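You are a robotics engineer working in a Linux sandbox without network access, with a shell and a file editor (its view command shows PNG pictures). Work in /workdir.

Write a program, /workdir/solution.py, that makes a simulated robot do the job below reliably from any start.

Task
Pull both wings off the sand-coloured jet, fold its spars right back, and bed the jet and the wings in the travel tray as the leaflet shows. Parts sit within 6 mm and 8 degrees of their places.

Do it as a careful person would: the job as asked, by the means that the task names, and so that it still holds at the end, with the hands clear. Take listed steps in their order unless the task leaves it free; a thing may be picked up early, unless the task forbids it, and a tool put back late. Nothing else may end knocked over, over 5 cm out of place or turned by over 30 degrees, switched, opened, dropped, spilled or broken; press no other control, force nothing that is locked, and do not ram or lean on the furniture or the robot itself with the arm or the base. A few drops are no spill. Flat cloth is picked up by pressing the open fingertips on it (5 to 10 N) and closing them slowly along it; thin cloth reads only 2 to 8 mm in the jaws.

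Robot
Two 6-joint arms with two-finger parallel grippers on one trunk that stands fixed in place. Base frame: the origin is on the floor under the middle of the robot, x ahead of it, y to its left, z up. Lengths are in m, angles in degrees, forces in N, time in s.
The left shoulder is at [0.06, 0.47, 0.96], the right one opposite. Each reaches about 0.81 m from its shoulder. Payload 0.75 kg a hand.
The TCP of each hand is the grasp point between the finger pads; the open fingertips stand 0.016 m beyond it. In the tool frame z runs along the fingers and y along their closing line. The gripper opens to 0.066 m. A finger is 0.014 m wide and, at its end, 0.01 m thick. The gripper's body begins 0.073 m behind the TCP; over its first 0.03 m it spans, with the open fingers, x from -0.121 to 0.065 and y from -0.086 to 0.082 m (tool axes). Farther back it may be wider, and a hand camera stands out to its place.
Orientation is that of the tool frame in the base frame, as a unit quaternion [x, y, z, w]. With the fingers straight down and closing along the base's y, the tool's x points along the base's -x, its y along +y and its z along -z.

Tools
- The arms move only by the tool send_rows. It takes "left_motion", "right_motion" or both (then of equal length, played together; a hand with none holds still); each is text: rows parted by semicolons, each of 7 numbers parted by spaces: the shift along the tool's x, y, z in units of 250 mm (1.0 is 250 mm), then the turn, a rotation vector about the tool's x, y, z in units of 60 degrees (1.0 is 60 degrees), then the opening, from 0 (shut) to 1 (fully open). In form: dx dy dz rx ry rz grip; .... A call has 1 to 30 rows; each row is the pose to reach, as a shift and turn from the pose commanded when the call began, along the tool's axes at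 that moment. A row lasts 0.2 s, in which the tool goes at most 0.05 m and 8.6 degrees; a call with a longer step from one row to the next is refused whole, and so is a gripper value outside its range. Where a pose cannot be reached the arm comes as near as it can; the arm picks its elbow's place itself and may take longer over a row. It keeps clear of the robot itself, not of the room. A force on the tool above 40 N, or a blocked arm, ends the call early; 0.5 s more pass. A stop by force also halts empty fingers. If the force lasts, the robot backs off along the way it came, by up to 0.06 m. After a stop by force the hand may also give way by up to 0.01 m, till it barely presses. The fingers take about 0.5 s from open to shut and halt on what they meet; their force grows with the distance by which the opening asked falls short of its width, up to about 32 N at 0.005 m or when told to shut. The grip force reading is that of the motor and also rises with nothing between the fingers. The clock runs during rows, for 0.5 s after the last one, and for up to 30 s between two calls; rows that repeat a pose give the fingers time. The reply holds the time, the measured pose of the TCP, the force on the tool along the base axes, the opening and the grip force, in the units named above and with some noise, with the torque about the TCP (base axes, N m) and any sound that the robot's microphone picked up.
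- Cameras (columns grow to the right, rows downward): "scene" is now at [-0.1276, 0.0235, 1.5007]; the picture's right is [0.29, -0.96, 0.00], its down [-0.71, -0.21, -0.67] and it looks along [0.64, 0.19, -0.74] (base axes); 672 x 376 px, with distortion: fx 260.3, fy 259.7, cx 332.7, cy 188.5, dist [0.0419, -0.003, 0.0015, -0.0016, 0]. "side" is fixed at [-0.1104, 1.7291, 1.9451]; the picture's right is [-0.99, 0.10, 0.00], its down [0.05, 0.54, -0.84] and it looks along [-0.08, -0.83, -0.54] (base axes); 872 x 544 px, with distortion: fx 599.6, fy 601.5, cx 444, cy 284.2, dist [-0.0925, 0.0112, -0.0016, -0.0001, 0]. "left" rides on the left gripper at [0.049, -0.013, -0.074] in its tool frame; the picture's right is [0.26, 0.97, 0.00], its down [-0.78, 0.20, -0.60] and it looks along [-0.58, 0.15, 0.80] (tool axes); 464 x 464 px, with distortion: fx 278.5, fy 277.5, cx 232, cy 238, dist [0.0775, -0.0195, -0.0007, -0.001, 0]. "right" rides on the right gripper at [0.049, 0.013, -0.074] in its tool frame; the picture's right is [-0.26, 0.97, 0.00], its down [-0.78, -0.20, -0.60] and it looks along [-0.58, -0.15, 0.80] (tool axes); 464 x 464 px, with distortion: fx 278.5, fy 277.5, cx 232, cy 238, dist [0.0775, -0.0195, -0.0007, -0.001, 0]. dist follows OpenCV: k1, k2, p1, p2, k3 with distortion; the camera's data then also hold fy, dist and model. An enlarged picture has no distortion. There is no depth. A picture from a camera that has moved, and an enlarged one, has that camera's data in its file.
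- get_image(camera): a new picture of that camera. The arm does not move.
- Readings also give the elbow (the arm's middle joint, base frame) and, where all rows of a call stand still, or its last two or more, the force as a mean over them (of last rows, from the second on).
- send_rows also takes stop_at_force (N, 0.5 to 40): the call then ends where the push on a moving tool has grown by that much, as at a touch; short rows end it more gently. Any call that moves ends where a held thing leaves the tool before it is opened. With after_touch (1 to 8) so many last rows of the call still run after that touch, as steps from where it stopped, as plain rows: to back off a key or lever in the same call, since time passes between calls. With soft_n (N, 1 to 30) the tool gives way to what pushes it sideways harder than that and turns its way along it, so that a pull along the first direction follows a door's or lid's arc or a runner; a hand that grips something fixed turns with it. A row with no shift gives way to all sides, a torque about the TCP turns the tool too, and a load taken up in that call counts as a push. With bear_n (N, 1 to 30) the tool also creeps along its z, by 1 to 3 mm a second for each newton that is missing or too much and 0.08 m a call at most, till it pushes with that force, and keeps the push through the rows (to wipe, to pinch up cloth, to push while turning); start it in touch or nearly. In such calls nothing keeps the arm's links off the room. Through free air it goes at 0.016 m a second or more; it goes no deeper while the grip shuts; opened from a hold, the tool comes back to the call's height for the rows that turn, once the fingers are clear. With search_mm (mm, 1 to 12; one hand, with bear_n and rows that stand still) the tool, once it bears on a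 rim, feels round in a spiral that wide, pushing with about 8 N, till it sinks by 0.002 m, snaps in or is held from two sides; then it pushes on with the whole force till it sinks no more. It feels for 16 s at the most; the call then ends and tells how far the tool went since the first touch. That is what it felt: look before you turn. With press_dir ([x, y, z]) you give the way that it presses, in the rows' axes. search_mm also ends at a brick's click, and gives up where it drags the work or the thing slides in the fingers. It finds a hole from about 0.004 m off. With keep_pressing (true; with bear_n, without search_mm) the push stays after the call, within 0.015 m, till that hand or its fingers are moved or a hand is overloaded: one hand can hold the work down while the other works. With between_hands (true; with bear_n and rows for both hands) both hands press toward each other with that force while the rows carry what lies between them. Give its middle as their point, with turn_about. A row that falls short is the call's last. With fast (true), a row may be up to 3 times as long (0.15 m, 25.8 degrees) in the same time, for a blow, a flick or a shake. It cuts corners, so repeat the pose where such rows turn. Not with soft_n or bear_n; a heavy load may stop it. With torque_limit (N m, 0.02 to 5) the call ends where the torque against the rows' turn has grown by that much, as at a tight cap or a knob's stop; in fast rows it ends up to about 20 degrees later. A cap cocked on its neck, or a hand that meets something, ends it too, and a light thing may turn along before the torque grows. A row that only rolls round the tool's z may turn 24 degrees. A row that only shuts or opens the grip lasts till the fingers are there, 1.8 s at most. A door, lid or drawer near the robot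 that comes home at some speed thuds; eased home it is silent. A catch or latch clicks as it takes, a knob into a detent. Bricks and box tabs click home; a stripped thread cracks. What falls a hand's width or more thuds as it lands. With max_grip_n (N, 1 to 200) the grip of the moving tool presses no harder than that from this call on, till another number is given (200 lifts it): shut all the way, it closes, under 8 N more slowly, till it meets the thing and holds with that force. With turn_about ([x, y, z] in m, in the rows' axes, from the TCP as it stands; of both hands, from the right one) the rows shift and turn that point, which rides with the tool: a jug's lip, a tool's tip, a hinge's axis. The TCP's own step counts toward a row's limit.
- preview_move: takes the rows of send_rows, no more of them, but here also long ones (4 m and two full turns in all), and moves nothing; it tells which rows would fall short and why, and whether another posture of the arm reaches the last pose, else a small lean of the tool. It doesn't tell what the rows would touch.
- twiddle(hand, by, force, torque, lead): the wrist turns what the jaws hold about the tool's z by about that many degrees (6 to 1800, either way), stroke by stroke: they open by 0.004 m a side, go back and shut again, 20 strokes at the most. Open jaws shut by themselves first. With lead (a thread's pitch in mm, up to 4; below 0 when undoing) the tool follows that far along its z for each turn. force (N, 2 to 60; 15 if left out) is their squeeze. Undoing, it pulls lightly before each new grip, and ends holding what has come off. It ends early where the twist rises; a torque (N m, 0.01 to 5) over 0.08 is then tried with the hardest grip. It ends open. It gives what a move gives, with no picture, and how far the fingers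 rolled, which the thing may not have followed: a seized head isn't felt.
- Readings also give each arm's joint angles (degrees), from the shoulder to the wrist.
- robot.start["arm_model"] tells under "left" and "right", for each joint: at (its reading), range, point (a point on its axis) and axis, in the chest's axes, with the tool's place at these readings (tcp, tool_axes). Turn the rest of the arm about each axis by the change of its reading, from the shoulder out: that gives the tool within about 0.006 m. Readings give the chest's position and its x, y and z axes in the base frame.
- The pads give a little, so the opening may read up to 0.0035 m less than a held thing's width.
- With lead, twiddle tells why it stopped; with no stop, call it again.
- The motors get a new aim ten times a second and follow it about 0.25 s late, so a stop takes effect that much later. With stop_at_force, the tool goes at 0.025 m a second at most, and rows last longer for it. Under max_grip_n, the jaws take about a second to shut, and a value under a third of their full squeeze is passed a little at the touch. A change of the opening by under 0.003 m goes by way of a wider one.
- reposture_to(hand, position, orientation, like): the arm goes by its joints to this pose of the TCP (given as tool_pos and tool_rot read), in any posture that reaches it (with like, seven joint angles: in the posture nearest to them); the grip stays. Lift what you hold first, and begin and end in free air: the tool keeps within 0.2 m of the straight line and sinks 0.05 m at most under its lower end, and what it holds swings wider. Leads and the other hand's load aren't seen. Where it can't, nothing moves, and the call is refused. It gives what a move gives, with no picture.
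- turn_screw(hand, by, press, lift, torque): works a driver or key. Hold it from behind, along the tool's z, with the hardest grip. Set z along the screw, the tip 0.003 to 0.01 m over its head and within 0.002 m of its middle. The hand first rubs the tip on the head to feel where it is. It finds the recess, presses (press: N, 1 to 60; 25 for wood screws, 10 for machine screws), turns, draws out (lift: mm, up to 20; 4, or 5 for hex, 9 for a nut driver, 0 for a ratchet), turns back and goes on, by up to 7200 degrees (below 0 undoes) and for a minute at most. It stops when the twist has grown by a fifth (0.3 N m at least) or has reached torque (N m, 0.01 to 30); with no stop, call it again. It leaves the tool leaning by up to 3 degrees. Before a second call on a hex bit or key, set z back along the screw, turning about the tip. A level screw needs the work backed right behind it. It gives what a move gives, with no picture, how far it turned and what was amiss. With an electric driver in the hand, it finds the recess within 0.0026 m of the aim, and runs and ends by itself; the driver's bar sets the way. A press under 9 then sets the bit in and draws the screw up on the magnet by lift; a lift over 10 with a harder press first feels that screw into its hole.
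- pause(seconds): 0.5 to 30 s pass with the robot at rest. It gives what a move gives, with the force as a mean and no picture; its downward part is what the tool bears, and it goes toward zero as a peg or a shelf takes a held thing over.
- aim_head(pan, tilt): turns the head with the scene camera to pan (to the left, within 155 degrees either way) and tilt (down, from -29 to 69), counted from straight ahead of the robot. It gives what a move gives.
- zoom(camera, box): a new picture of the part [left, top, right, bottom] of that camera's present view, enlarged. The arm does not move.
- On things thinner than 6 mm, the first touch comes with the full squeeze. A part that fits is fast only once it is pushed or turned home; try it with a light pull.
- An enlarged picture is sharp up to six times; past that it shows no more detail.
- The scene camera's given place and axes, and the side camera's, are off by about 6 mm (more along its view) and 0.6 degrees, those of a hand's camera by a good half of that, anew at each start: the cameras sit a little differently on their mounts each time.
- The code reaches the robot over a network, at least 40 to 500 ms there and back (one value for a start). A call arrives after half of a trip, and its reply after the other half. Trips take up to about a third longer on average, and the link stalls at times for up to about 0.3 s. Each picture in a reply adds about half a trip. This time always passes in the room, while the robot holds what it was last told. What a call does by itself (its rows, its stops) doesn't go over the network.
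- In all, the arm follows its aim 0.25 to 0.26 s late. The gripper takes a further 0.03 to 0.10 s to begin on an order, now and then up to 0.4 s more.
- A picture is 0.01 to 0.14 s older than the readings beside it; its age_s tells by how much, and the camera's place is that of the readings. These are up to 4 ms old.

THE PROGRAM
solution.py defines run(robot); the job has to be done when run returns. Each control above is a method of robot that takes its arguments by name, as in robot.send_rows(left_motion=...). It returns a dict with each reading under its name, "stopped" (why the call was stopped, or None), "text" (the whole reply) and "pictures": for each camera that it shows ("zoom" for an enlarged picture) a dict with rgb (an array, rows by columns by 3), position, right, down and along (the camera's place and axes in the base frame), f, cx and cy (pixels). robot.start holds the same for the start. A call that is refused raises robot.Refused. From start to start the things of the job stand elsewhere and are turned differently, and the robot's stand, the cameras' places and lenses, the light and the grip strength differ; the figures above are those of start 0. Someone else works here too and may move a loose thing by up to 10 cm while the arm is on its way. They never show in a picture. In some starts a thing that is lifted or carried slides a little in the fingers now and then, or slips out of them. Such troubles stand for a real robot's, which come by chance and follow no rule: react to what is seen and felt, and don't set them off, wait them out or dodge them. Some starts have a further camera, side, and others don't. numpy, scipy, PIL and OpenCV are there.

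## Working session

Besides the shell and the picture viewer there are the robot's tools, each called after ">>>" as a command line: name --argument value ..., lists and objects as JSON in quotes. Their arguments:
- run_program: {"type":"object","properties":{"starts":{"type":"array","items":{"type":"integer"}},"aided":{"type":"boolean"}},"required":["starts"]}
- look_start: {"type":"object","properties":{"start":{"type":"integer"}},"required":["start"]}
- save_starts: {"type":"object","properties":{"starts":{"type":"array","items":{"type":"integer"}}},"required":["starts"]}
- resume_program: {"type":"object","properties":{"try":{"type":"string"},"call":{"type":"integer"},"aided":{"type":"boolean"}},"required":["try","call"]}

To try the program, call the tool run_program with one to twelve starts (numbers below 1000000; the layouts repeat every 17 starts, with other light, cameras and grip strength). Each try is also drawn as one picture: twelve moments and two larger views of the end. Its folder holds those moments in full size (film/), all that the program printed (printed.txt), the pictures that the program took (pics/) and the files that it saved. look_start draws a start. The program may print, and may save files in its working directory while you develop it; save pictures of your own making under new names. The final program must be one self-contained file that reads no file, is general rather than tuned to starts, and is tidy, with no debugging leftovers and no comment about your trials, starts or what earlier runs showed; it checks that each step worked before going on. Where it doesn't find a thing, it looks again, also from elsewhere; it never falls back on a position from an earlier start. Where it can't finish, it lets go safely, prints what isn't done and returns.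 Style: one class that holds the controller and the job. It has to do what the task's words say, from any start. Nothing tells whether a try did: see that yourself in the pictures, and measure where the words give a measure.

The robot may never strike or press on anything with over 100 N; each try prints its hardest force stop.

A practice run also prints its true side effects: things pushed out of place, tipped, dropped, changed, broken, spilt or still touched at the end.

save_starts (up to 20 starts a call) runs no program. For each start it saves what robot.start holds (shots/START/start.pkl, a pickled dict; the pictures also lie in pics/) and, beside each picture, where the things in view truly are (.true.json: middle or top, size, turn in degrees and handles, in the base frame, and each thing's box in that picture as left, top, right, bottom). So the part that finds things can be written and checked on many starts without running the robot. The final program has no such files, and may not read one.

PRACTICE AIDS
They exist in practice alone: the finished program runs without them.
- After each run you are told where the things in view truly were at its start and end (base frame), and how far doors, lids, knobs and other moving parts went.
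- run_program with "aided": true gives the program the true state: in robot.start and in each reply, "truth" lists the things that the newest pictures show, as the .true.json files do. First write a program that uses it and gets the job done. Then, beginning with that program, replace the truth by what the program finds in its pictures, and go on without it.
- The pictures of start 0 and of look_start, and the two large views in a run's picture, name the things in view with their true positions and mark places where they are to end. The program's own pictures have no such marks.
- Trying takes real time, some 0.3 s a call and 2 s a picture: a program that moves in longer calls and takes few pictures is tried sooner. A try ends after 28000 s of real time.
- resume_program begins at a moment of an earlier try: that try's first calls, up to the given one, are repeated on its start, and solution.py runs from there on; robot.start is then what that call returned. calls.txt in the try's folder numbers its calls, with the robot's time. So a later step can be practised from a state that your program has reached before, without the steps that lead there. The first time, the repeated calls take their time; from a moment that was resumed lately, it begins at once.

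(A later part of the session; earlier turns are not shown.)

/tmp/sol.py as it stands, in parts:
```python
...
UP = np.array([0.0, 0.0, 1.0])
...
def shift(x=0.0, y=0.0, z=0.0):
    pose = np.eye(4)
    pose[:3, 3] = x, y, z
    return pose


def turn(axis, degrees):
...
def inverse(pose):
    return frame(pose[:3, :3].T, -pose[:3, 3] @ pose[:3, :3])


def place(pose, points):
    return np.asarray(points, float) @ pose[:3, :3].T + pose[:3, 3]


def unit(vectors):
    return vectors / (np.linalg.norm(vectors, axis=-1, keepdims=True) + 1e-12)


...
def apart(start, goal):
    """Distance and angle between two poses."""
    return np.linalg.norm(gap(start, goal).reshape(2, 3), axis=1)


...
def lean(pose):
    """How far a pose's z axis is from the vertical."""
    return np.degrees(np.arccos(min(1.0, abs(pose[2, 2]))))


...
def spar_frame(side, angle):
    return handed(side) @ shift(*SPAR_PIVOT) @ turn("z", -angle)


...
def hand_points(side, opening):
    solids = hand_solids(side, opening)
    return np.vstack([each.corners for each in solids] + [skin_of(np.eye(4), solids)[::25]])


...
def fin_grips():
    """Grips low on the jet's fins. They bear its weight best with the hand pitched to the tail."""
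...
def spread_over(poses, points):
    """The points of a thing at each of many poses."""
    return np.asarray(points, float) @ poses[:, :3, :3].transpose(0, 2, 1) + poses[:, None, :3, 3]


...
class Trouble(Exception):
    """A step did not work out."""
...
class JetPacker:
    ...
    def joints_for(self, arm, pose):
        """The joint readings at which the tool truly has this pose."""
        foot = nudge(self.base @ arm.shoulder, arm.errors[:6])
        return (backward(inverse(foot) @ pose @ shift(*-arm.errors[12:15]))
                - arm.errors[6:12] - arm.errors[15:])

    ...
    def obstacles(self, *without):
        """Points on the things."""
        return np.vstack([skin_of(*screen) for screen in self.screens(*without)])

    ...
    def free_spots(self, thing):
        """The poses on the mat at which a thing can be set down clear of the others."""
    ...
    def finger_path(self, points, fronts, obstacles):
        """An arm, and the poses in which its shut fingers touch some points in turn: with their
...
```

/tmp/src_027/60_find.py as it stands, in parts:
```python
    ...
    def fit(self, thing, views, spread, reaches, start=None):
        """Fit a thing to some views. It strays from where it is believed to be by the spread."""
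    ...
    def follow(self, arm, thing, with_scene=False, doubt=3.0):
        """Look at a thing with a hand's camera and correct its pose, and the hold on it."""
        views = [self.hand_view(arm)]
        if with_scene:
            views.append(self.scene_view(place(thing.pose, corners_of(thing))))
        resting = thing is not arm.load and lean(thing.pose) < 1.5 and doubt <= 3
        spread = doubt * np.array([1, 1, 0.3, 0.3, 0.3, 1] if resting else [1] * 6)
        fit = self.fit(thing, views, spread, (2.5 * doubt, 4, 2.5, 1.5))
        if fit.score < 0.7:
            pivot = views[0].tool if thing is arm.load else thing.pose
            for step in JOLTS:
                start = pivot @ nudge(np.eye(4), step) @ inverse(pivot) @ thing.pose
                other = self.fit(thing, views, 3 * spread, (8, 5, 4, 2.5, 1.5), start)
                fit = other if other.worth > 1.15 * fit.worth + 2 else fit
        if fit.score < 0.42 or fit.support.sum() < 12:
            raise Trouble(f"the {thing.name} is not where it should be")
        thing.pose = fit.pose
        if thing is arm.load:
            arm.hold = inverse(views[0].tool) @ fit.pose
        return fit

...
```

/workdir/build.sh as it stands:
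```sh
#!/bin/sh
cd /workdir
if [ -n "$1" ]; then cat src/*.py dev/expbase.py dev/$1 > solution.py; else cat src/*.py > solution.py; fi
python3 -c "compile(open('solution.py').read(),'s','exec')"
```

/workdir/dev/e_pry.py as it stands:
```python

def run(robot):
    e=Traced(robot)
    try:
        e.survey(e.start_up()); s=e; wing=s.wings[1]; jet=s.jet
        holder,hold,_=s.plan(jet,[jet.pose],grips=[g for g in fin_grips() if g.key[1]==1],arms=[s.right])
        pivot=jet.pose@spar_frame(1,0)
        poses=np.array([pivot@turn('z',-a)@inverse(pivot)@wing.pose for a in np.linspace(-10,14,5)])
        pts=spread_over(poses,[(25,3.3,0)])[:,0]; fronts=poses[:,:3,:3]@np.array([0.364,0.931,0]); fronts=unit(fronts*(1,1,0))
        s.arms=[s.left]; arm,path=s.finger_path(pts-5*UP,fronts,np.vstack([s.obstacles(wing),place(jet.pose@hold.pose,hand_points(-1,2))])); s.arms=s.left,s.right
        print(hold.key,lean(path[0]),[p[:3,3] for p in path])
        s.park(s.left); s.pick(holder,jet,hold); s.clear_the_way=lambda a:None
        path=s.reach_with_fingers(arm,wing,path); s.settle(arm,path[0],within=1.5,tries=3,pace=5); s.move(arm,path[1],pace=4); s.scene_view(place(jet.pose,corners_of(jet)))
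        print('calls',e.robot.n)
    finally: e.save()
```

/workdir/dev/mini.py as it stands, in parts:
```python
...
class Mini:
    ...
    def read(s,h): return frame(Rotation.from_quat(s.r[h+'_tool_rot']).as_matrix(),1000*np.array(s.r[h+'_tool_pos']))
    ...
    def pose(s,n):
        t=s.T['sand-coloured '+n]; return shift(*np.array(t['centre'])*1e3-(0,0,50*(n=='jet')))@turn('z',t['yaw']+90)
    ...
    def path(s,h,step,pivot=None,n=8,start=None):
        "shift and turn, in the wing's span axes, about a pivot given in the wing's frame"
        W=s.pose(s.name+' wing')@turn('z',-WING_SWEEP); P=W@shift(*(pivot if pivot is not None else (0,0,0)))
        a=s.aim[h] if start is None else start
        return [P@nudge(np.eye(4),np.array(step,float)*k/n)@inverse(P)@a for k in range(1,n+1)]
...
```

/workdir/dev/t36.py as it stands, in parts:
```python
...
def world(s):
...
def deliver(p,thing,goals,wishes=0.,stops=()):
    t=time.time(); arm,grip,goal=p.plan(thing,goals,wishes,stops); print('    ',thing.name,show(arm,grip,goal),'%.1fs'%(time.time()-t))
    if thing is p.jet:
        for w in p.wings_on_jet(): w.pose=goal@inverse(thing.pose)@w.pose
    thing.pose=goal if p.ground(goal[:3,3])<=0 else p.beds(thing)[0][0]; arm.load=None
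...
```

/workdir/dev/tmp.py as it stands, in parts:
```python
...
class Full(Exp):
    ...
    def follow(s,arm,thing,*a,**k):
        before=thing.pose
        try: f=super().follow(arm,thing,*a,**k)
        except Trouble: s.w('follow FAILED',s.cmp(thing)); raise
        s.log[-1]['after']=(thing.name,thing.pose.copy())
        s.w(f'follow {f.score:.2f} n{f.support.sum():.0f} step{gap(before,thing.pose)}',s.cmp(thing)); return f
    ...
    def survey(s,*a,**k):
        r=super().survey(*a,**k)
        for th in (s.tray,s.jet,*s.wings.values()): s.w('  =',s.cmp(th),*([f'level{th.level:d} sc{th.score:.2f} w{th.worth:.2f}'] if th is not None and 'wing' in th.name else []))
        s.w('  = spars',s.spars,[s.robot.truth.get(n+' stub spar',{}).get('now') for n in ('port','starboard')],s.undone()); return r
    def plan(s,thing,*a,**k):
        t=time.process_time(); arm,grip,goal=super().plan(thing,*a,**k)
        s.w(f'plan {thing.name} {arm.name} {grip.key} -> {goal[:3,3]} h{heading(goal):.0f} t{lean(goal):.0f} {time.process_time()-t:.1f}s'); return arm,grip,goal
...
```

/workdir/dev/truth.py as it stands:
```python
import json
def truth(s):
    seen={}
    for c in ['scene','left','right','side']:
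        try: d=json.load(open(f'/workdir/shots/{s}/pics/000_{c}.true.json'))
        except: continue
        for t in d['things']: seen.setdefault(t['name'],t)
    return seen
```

>>> run_program --starts '[17]' --aided true

```text
start 17: the program crashed; ended at 141 s after 46 calls; force stops 0; side effects: none; picture: runs/034_start17/film.png
truly, at the start (base frame, m): sand-coloured jet middle [0.551, 0.23, 0.8], turned -102.0 degrees; sand-coloured port wing middle [0.394, 0.167, 0.753], turned -97.0 degrees; sand-coloured starboard wing middle [0.635, 0.169, 0.794], turned -90.0 degrees; travel board middle [0.505, 0.0, 0.747], turned -90.0 degrees; port stub spar middle [0.462, 0.199, 0.797], turned to 0.0 degrees (shut 48.0, open 0.0); travel tray middle [0.485, -0.215, 0.763], turned -90.0 degrees
truly, at the end (base frame, m): sand-coloured jet middle [0.551, 0.23, 0.8], turned -102.0 degrees; sand-coloured port wing middle [0.394, 0.167, 0.753], turned -97.0 degrees; sand-coloured starboard wing middle [0.635, 0.169, 0.794], turned -90.0 degrees; starboard stub spar middle [0.621, 0.166, 0.797], turned to 0.0 degrees (shut 48.0, open 0.0); port stub spar middle [0.462, 0.199, 0.797], turned to 0.0 degrees (shut 48.0, open 0.0); travel board middle [0.505, 0.0, 0.747], turned -90.0 degrees; travel tray middle [0.485, -0.215, 0.763], turned -90.0 degrees; travel leaflet middle [0.833, -0.125, 0.873], turned -95.0 degrees
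truly, parts that move: port stub spar turns from 48 (shut) to 0 (open) degrees: 0 at the start, 0 to 0 on the way, 0 at the end; starboard stub spar turns from 48 (shut) to 0 (open) degrees: 0 at the start, 0 to 0 on the way, 0 at the end
Traceback (most recent call last):
  File "solution.py", line 2018, in run
    holder,hold,_=s.plan(jet,[jet.pose],grips=[g for g in fin_grips() if g.key[1]==1],arms=[s.right])
                  ~~~~~~^^^^^^^^^^^^^^^^^^^^^^^^^^^^^^^^^^^^^^^^^^^^^^^^^^^^^^^^^^^^^^^^^^^^^^^^^^^^^
  File "solution.py", line 1993, in plan
    t=time.process_time(); arm,grip,goal=super().plan(thing,*a,**k)
                                         ~~~~~~~~~~~~^^^^^^^^^^^^^^
  File "solution.py", line 1432, in plan
    raise NoWay(f"no way was found to move the {thing.name}")
<run_path>.NoWay: no way was found to move the jet
```

```bash
cd /workdir; python3 - <<'E'
s=open('dev/e_pry.py').read()
s=s.replace("s=e; wing=s.wings[1]; jet=s.jet\n","""s=e; spots=s.free_spots(s.jet); want=shift(-30,200)@turn('z',-30)
        s.deliver(s.jet,spots,np.array([apart(want,p)@(0.1,0.2) for p in spots])); s.survey(); wing=s.wings[1]; jet=s.jet
""")
open('dev/e_pry.py','w').write(s)
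E
cd dev; cat > t50.py <<'E'
from t36 import *
s=world(0); spots=s.free_spots(s.jet); want=shift(-30,200)@turn('z',-30)
deliver(s,s.jet,spots,np.array([apart(want,p)@(0.1,0.2) for p in spots])); wing=s.wings[1]; jet=s.jet
holder,hold,_=s.plan(jet,[jet.pose],grips=[g for g in fin_grips() if g.key[1]==1],arms=[s.right])
pivot=jet.pose@spar_frame(1,0)
poses=np.array([pivot@turn('z',-a)@inverse(pivot)@wing.pose for a in np.linspace(-10,14,5)])
pts=spread_over(poses,[(25,3.3,0)])[:,0]; fronts=poses[:,:3,:3]@np.array([0.364,0.931,0]); fronts=unit(fronts*(1,1,0))
s.arms=[s.left]; arm,path=s.finger_path(pts-5*UP,fronts,np.vstack([s.obstacles(wing),place(jet.pose@hold.pose,hand_points(-1,2))]))
print(hold.key,lean(path[0]),[p[:3,3] for p in path],s.joints_for(arm,path[0]),s.joints_for(holder,jet.pose@hold.pose))
E
python3 t50.py; cd ..; cat dev/full.py dev/e_pry.py > dev/tmp.py; ./build.sh tmp.py
```

```text
     jet l(-1, 0, 1)->[-40. 240.   0.]-30 0.3sTraceback (most recent call last):
  File "/workdir/dev/t50.py", line 8, in <module>
    s.arms=[s.left]; arm,path=s.finger_path(pts-5*UP,fronts,np.vstack([s.obstacles(wing),place(jet.pose@hold.pose,hand_points(-1,2))]))
                              ~~~~~~~~~~~~~^^^^^^^^^^^^^^^^^^^^^^^^^^^^^^^^^^^^^^^^^^^^^^^^^^^^^^^^^^^^^^^^^^^^^^^^^^^^^^^^^^^^^^^^^^^^
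  File "/tmp/sol.py", line 1518, in finger_path
    raise NoWay("the fingers cannot get there")
lib.NoWay: the fingers cannot get there
```

```bash
cd /workdir; sed -i 's/s.obstacles(wing),place/s.obstacles(wing,jet),skin_of(jet.pose,JET_SOLIDS),place/; s/(25,3.3,0)/(35,-0.6,0)/' dev/e_pry.py dev/t50.py; cd dev; python3 t50.py; cd ..; cat dev/full.py dev/e_pry.py > dev/tmp.py; ./build.sh tmp.py
```

```text
     jet l(-1, 0, 1)->[-40. 240.   0.]-30 0.2s
(0, 1, 35, -1) 12.00000000026956 [array([ 62., 171.,  46.]), array([ 61., 162.,  46.]), array([ 59., 154.,  46.]), array([ 55., 146.,  46.]), array([ 51., 138.,  46.])] [-30.  50.  62.  -0.  56. -60.] [ 55.  55.  57.  16.  35. -13.]
```

>>> run_program --starts '[17]' --aided true

```text
start 17: the program crashed; ended at 180 s after 62 calls; force stops 0; side effects: show jet is still touched; picture: runs/035_start17/film.png
truly, at the start (base frame, m): sand-coloured jet middle [0.551, 0.23, 0.8], turned -102.0 degrees; sand-coloured port wing middle [0.394, 0.167, 0.753], turned -97.0 degrees; sand-coloured starboard wing middle [0.635, 0.169, 0.794], turned -90.0 degrees; travel board middle [0.505, 0.0, 0.747], turned -90.0 degrees; port stub spar middle [0.462, 0.199, 0.797], turned to 0.0 degrees (shut 48.0, open 0.0); travel tray middle [0.485, -0.215, 0.763], turned -90.0 degrees
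truly, at the end (base frame, m): sand-coloured jet middle [0.487, 0.239, 0.82], turned -120.0 degrees; sand-coloured port wing middle [0.394, 0.167, 0.753], turned -97.0 degrees; sand-coloured starboard wing middle [0.548, 0.157, 0.814], turned -110.0 degrees; port stub spar middle [0.392, 0.238, 0.817], turned to 0.0 degrees (shut 48.0, open 0.0); starboard stub spar middle [0.534, 0.157, 0.815], turned to 0.2 degrees (shut 48.0, open 0.0); travel board middle [0.505, 0.0, 0.747], turned -90.0 degrees; travel tray middle [0.485, -0.215, 0.763], turned -90.0 degrees
truly, parts that move: port stub spar turns from 48 (shut) to 0 (open) degrees: 0 at the start, 0 to 0 on the way, 0 at the end; starboard stub spar turns from 48 (shut) to 0 (open) degrees: 0 at the start, 0 to 0.6 on the way, 0.2 at the end
  62 set_jet_down Trouble the jet is not where it should be
Traceback (most recent call last):
  File "solution.py", line 2018, in run
    s.deliver(s.jet,spots,np.array([apart(want,p)@(0.1,0.2) for p in spots])); s.survey(); wing=s.wings[1]; jet=s.jet
    ~~~~~~~~~^^^^^^^^^^^^^^^^^^^^^^^^^^^^^^^^^^^^^^^^^^^^^^^^^^^^^^^^^^^^^^^^
  File "solution.py", line 1643, in deliver
    self.set_jet_down(arm, goal)
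    ~~~~~~~~~~~~~~~~~^^^^^^^^^^^
  File "solution.py", line 1999, in f
    try: return getattr(super(Traced,s),name)(*a,**k)
                ~~~~~~~~~~~~~~~~~~~~~~~~~~~~~^^^^^^^^
  File "solution.py", line 1624, in set_jet_down
    self.follow(arm, jet, with_scene=bedding)
    ~~~~~~~~~~~^^^^^^^^^^^^^^^^^^^^^^^^^^^^^^
  File "solution.py", line 1978, in follow
    try: f=super().follow(arm,thing,*a,**k)
           ~~~~~~~~~~~~~~^^^^^^^^^^^^^^^^^^
  File "solution.py", line 1269, in follow
    raise Trouble(f"the {thing.name} is not where it should be")
<run_path>.Trouble: the jet is not where it should be
```

```bash
cd /workdir; tail -9 runs/035_start17/res.txt | cut -c1-170; python3 - <<'E'
def sub(f,a,b):
    s=open(f).read(); assert s.count(a)==1,(f,a,s.count(a)); open(f,'w').write(s.replace(a,b))
sub('src/60_find.py','''        if fit.score < 0.42 or fit.support.sum() < 12:
            raise Trouble(f"the {thing.name} is not where it should be")
''','''        if fit.score < 0.42 or fit.support.sum() < 12:
            if not with_scene:
                return self.follow(arm, thing, True, doubt)
            raise Trouble(f"the {thing.name} is not where it should be")
''')
E
cat dev/full.py dev/e_pry.py > dev/tmp.py; ./build.sh tmp.py
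```

```text
[ 56   173s] SET_JET_DOWN left .
[ 56   173s]   LIFT left 20
[ 58   175s]     view 17 left UNSURE 0.75 n18 [-0.   0.  -0.1  0.   0.  -0. ]
[ 58   175s]     follow 0.83 n28 step[-1.8  1.3 14.9  0.2 -1.   0.9] jet [ 44.  230.9  15. ] h-10.7 t1.1 | err [ 0.1  0.8 -3.1] dh0.3 tt2
[ 60   177s]   view 18 left UNSURE 0.78 n21 [-0.3  0.  -0.1  0.   0.1  0. ]
[ 60   177s]   follow 0.81 n28 step[ 1.2 -1.2  2.9  0.8  1.7 -0.9] jet [ 45.2 229.6  17.9] h-11.6 t1.0 | err [ 0.8 -0.1 -3.1] dh-0.6 tt2
[ 62   180s]   view 19 left UNSURE 0.40 n4 [ 0.2 -0.  -0.  -0.  -0.  -0. ]
[ 62   180s]   follow FAILED jet [-18.3 240.4  17.8] h-29.9 t0.2 | err [-0.3  1.3 -2.2] dh0.1 tt2
[ 62   180s]   !! Trouble the jet is not where it should be
```

>>> run_program --starts '[17]' --aided true

```text
start 17: the program ran to its end; ended at 277 s after 99 calls; force stops 0; side effects: show jet is still touched; picture: runs/036_start17/film.png
truly, at the start (base frame, m): sand-coloured jet middle [0.551, 0.23, 0.8], turned -102.0 degrees; sand-coloured port wing middle [0.394, 0.167, 0.753], turned -97.0 degrees; sand-coloured starboard wing middle [0.635, 0.169, 0.794], turned -90.0 degrees; travel board middle [0.505, 0.0, 0.747], turned -90.0 degrees; port stub spar middle [0.462, 0.199, 0.797], turned to 0.0 degrees (shut 48.0, open 0.0); travel tray middle [0.485, -0.215, 0.763], turned -90.0 degrees
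truly, at the end (base frame, m): sand-coloured jet middle [0.486, 0.238, 0.801], turned -120.0 degrees; sand-coloured port wing middle [0.394, 0.167, 0.753], turned -97.0 degrees; sand-coloured starboard wing middle [0.547, 0.157, 0.796], turned -107.0 degrees; starboard stub spar middle [0.532, 0.156, 0.797], turned to -0.0 degrees (shut 48.0, open 0.0); travel board middle [0.505, 0.0, 0.747], turned -90.0 degrees; port stub spar middle [0.391, 0.237, 0.797], turned to 0.2 degrees (shut 48.0, open 0.0); travel tray middle [0.485, -0.215, 0.763], turned -90.0 degrees; travel leaflet middle [0.833, -0.125, 0.873], turned -95.0 degrees; engine kit board middle [0.735, 0.315, 0.418], turned -90.0 degrees
truly, parts that move: port stub spar turns from 48 (shut) to 0 (open) degrees: 0 at the start, 0 to 0.2 on the way, 0.2 at the end; starboard stub spar turns from 48 (shut) to 0 (open) degrees: 0 at the start, 0 to 0.9 on the way, -0 at the end
(0, 1, 45, -1) 24.000000000128672 [array([ 81.4, 174. ,  48.2]), array([ 81.2, 166.4,  48.2]), array([ 80.1, 158.8,  48.2]), array([ 78.2, 151.1,  48.2]), array([ 75.3, 143.5,  48.2])]
calls 99
```

```bash
cd /workdir; ls; wc -l src/*.py; cat mini.sh; cat dev/mini.py; cat dev/e_pry.py
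```

```text
build.sh
dev
mini.sh
pics
runs
shots
solution.py
src
start0
v
  254 src/00_head.py
  170 src/10_models.py
  241 src/20_vision.py
   92 src/30_grips.py
  188 src/40_robot.py
  168 src/50_look.py
  220 src/60_find.py
  214 src/70_plan.py
  242 src/80_skills.py
  110 src/90_job.py
 1899 total
#!/bin/sh
cd /workdir; cat src/00_head.py src/10_models.py dev/mini.py - > solution.py; python3 -c "compile(open('solution.py').read(),'s','exec')"

# ======== development only
np.set_printoptions(precision=0, suppress=True, linewidth=200)
class Mini:
    def __init__(s, robot, name='starboard'):
        s.robot=robot; s.r=robot.start; s.T={}; s.name=name; s.look()
        s.aim={h:s.read(h) for h in('left','right')}; s.grip={h:0.0 for h in s.aim}
    def read(s,h): return frame(Rotation.from_quat(s.r[h+'_tool_rot']).as_matrix(),1000*np.array(s.r[h+'_tool_pos']))
    def look(s):
        for c in ('scene',):
            r=s.robot.get_image(camera=c); t=r.get('truth') or []
            s.T.update({x['name']:x for x in (t if isinstance(t,list) else t["things"])})
    def pose(s,n):
        t=s.T['sand-coloured '+n]; return shift(*np.array(t['centre'])*1e3-(0,0,50*(n=='jet')))@turn('z',t['yaw']+90)
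    def show(s,tag):
        s.look(); J,W=s.pose('jet'),s.pose(s.name+' wing'); R=inverse(J)@W
        a=s.T[s.name+' stub spar']['now']; R=inverse(spar_frame(1,a))@R; f=lambda v: ' '.join('%.0f'%x for x in v)
        print(tag,'| rel',f(R[:3,3]),'h%.0f'%heading(R),'t%d'%s.T[f'sand-coloured {s.name} wing']['tilt'],'s%.0f'%a,'| jet',f(J[:3,3]),'h%.0f'%heading(J),'t%d'%s.T['sand-coloured jet']['tilt'],
              '|',*[f"F {f(s.r[h+'_ft_force'])} w{s.r[h+'_width']*1e3:.0f} lag {f(gap(s.read(h),s.aim[h])[:3])};" for h in s.aim])
    def go(s,paths,**k):
        "paths: hand -> list of poses (base frame), equal lengths after subdivision"
        n=max(len(p) for p in paths.values()); kw={}
        for first in range(0,n,30):
            for h,p in paths.items():
                rows=[' '.join(f'{v:.5f}' for v in (*gap(np.eye(4),inverse(s.aim[h])@a)/np.repeat([250,60],3),s.grip[h])) for a in p[first:first+30]]
                kw[h+'_motion']='; '.join(rows); s.aim[h]=p[first:first+30][-1]
            s.r=s.robot.send_rows(**kw,**k)
            if s.r['stopped']:
                print('   STOP',s.r['stopped'][:70]); s.aim={h:s.read(h) for h in s.aim}; return False
        return True
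    def path(s,h,step,pivot=None,n=8,start=None):
        "shift and turn, in the wing's span axes, about a pivot given in the wing's frame"
        W=s.pose(s.name+' wing')@turn('z',-WING_SWEEP); P=W@shift(*(pivot if pivot is not None else (0,0,0)))
        a=s.aim[h] if start is None else start
        return [P@nudge(np.eye(4),np.array(step,float)*k/n)@inverse(P)@a for k in range(1,n+1)]
    def do(s,h,step,pivot=None,n=8,**k):
        ok=s.go({h:s.path(h,step,pivot,n)},**k); s.show(h[0]+','.join(map(str,step))); return ok
    def jmove(s,h,d,n=8,**k):
        J=s.pose('jet'); a=s.aim[h]; return s.go({h:[shift(*J[:3,:3]@np.array(d,float)*i/n)@a for i in range(1,n+1)]+[shift(*J[:3,:3]@np.array(d,float))@a]},**k)
    def jaws(s,h,g): s.grip[h]=g; s.go({h:[s.aim[h]]*3})
def run(robot): experiment(Mini(robot))

def run(robot):
    e=Traced(robot)
    try:
        e.survey(e.start_up()); s=e; spots=s.free_spots(s.jet); want=shift(-30,200)@turn('z',-30)
        s.deliver(s.jet,spots,np.array([apart(want,p)@(0.1,0.2) for p in spots])); s.survey(); wing=s.wings[1]; jet=s.jet
        holder,hold,_=s.plan(jet,[jet.pose],grips=[g for g in fin_grips() if g.key[1]==1],arms=[s.right])
        pivot=jet.pose@spar_frame(1,0)
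        poses=np.array([pivot@turn('z',-a)@inverse(pivot)@wing.pose for a in np.linspace(-10,14,5)])
        pts=spread_over(poses,[(35,-0.6,0)])[:,0]; fronts=poses[:,:3,:3]@np.array([0.364,0.931,0]); fronts=unit(fronts*(1,1,0))
        s.arms=[s.left]; arm,path=s.finger_path(pts-5*UP,fronts,np.vstack([s.obstacles(wing,jet),skin_of(jet.pose,JET_SOLIDS),place(jet.pose@hold.pose,hand_points(-1,2))])); s.arms=s.left,s.right
        print(hold.key,lean(path[0]),[p[:3,3] for p in path])
        s.park(s.left); s.pick(holder,jet,hold); s.clear_the_way=lambda a:None
        path=s.reach_with_fingers(arm,wing,path); s.settle(arm,path[0],within=1.5,tries=3,pace=5); s.move(arm,path[1],pace=4); s.scene_view(place(jet.pose,corners_of(jet)))
        print('calls',e.robot.n)
    finally: e.save()
```

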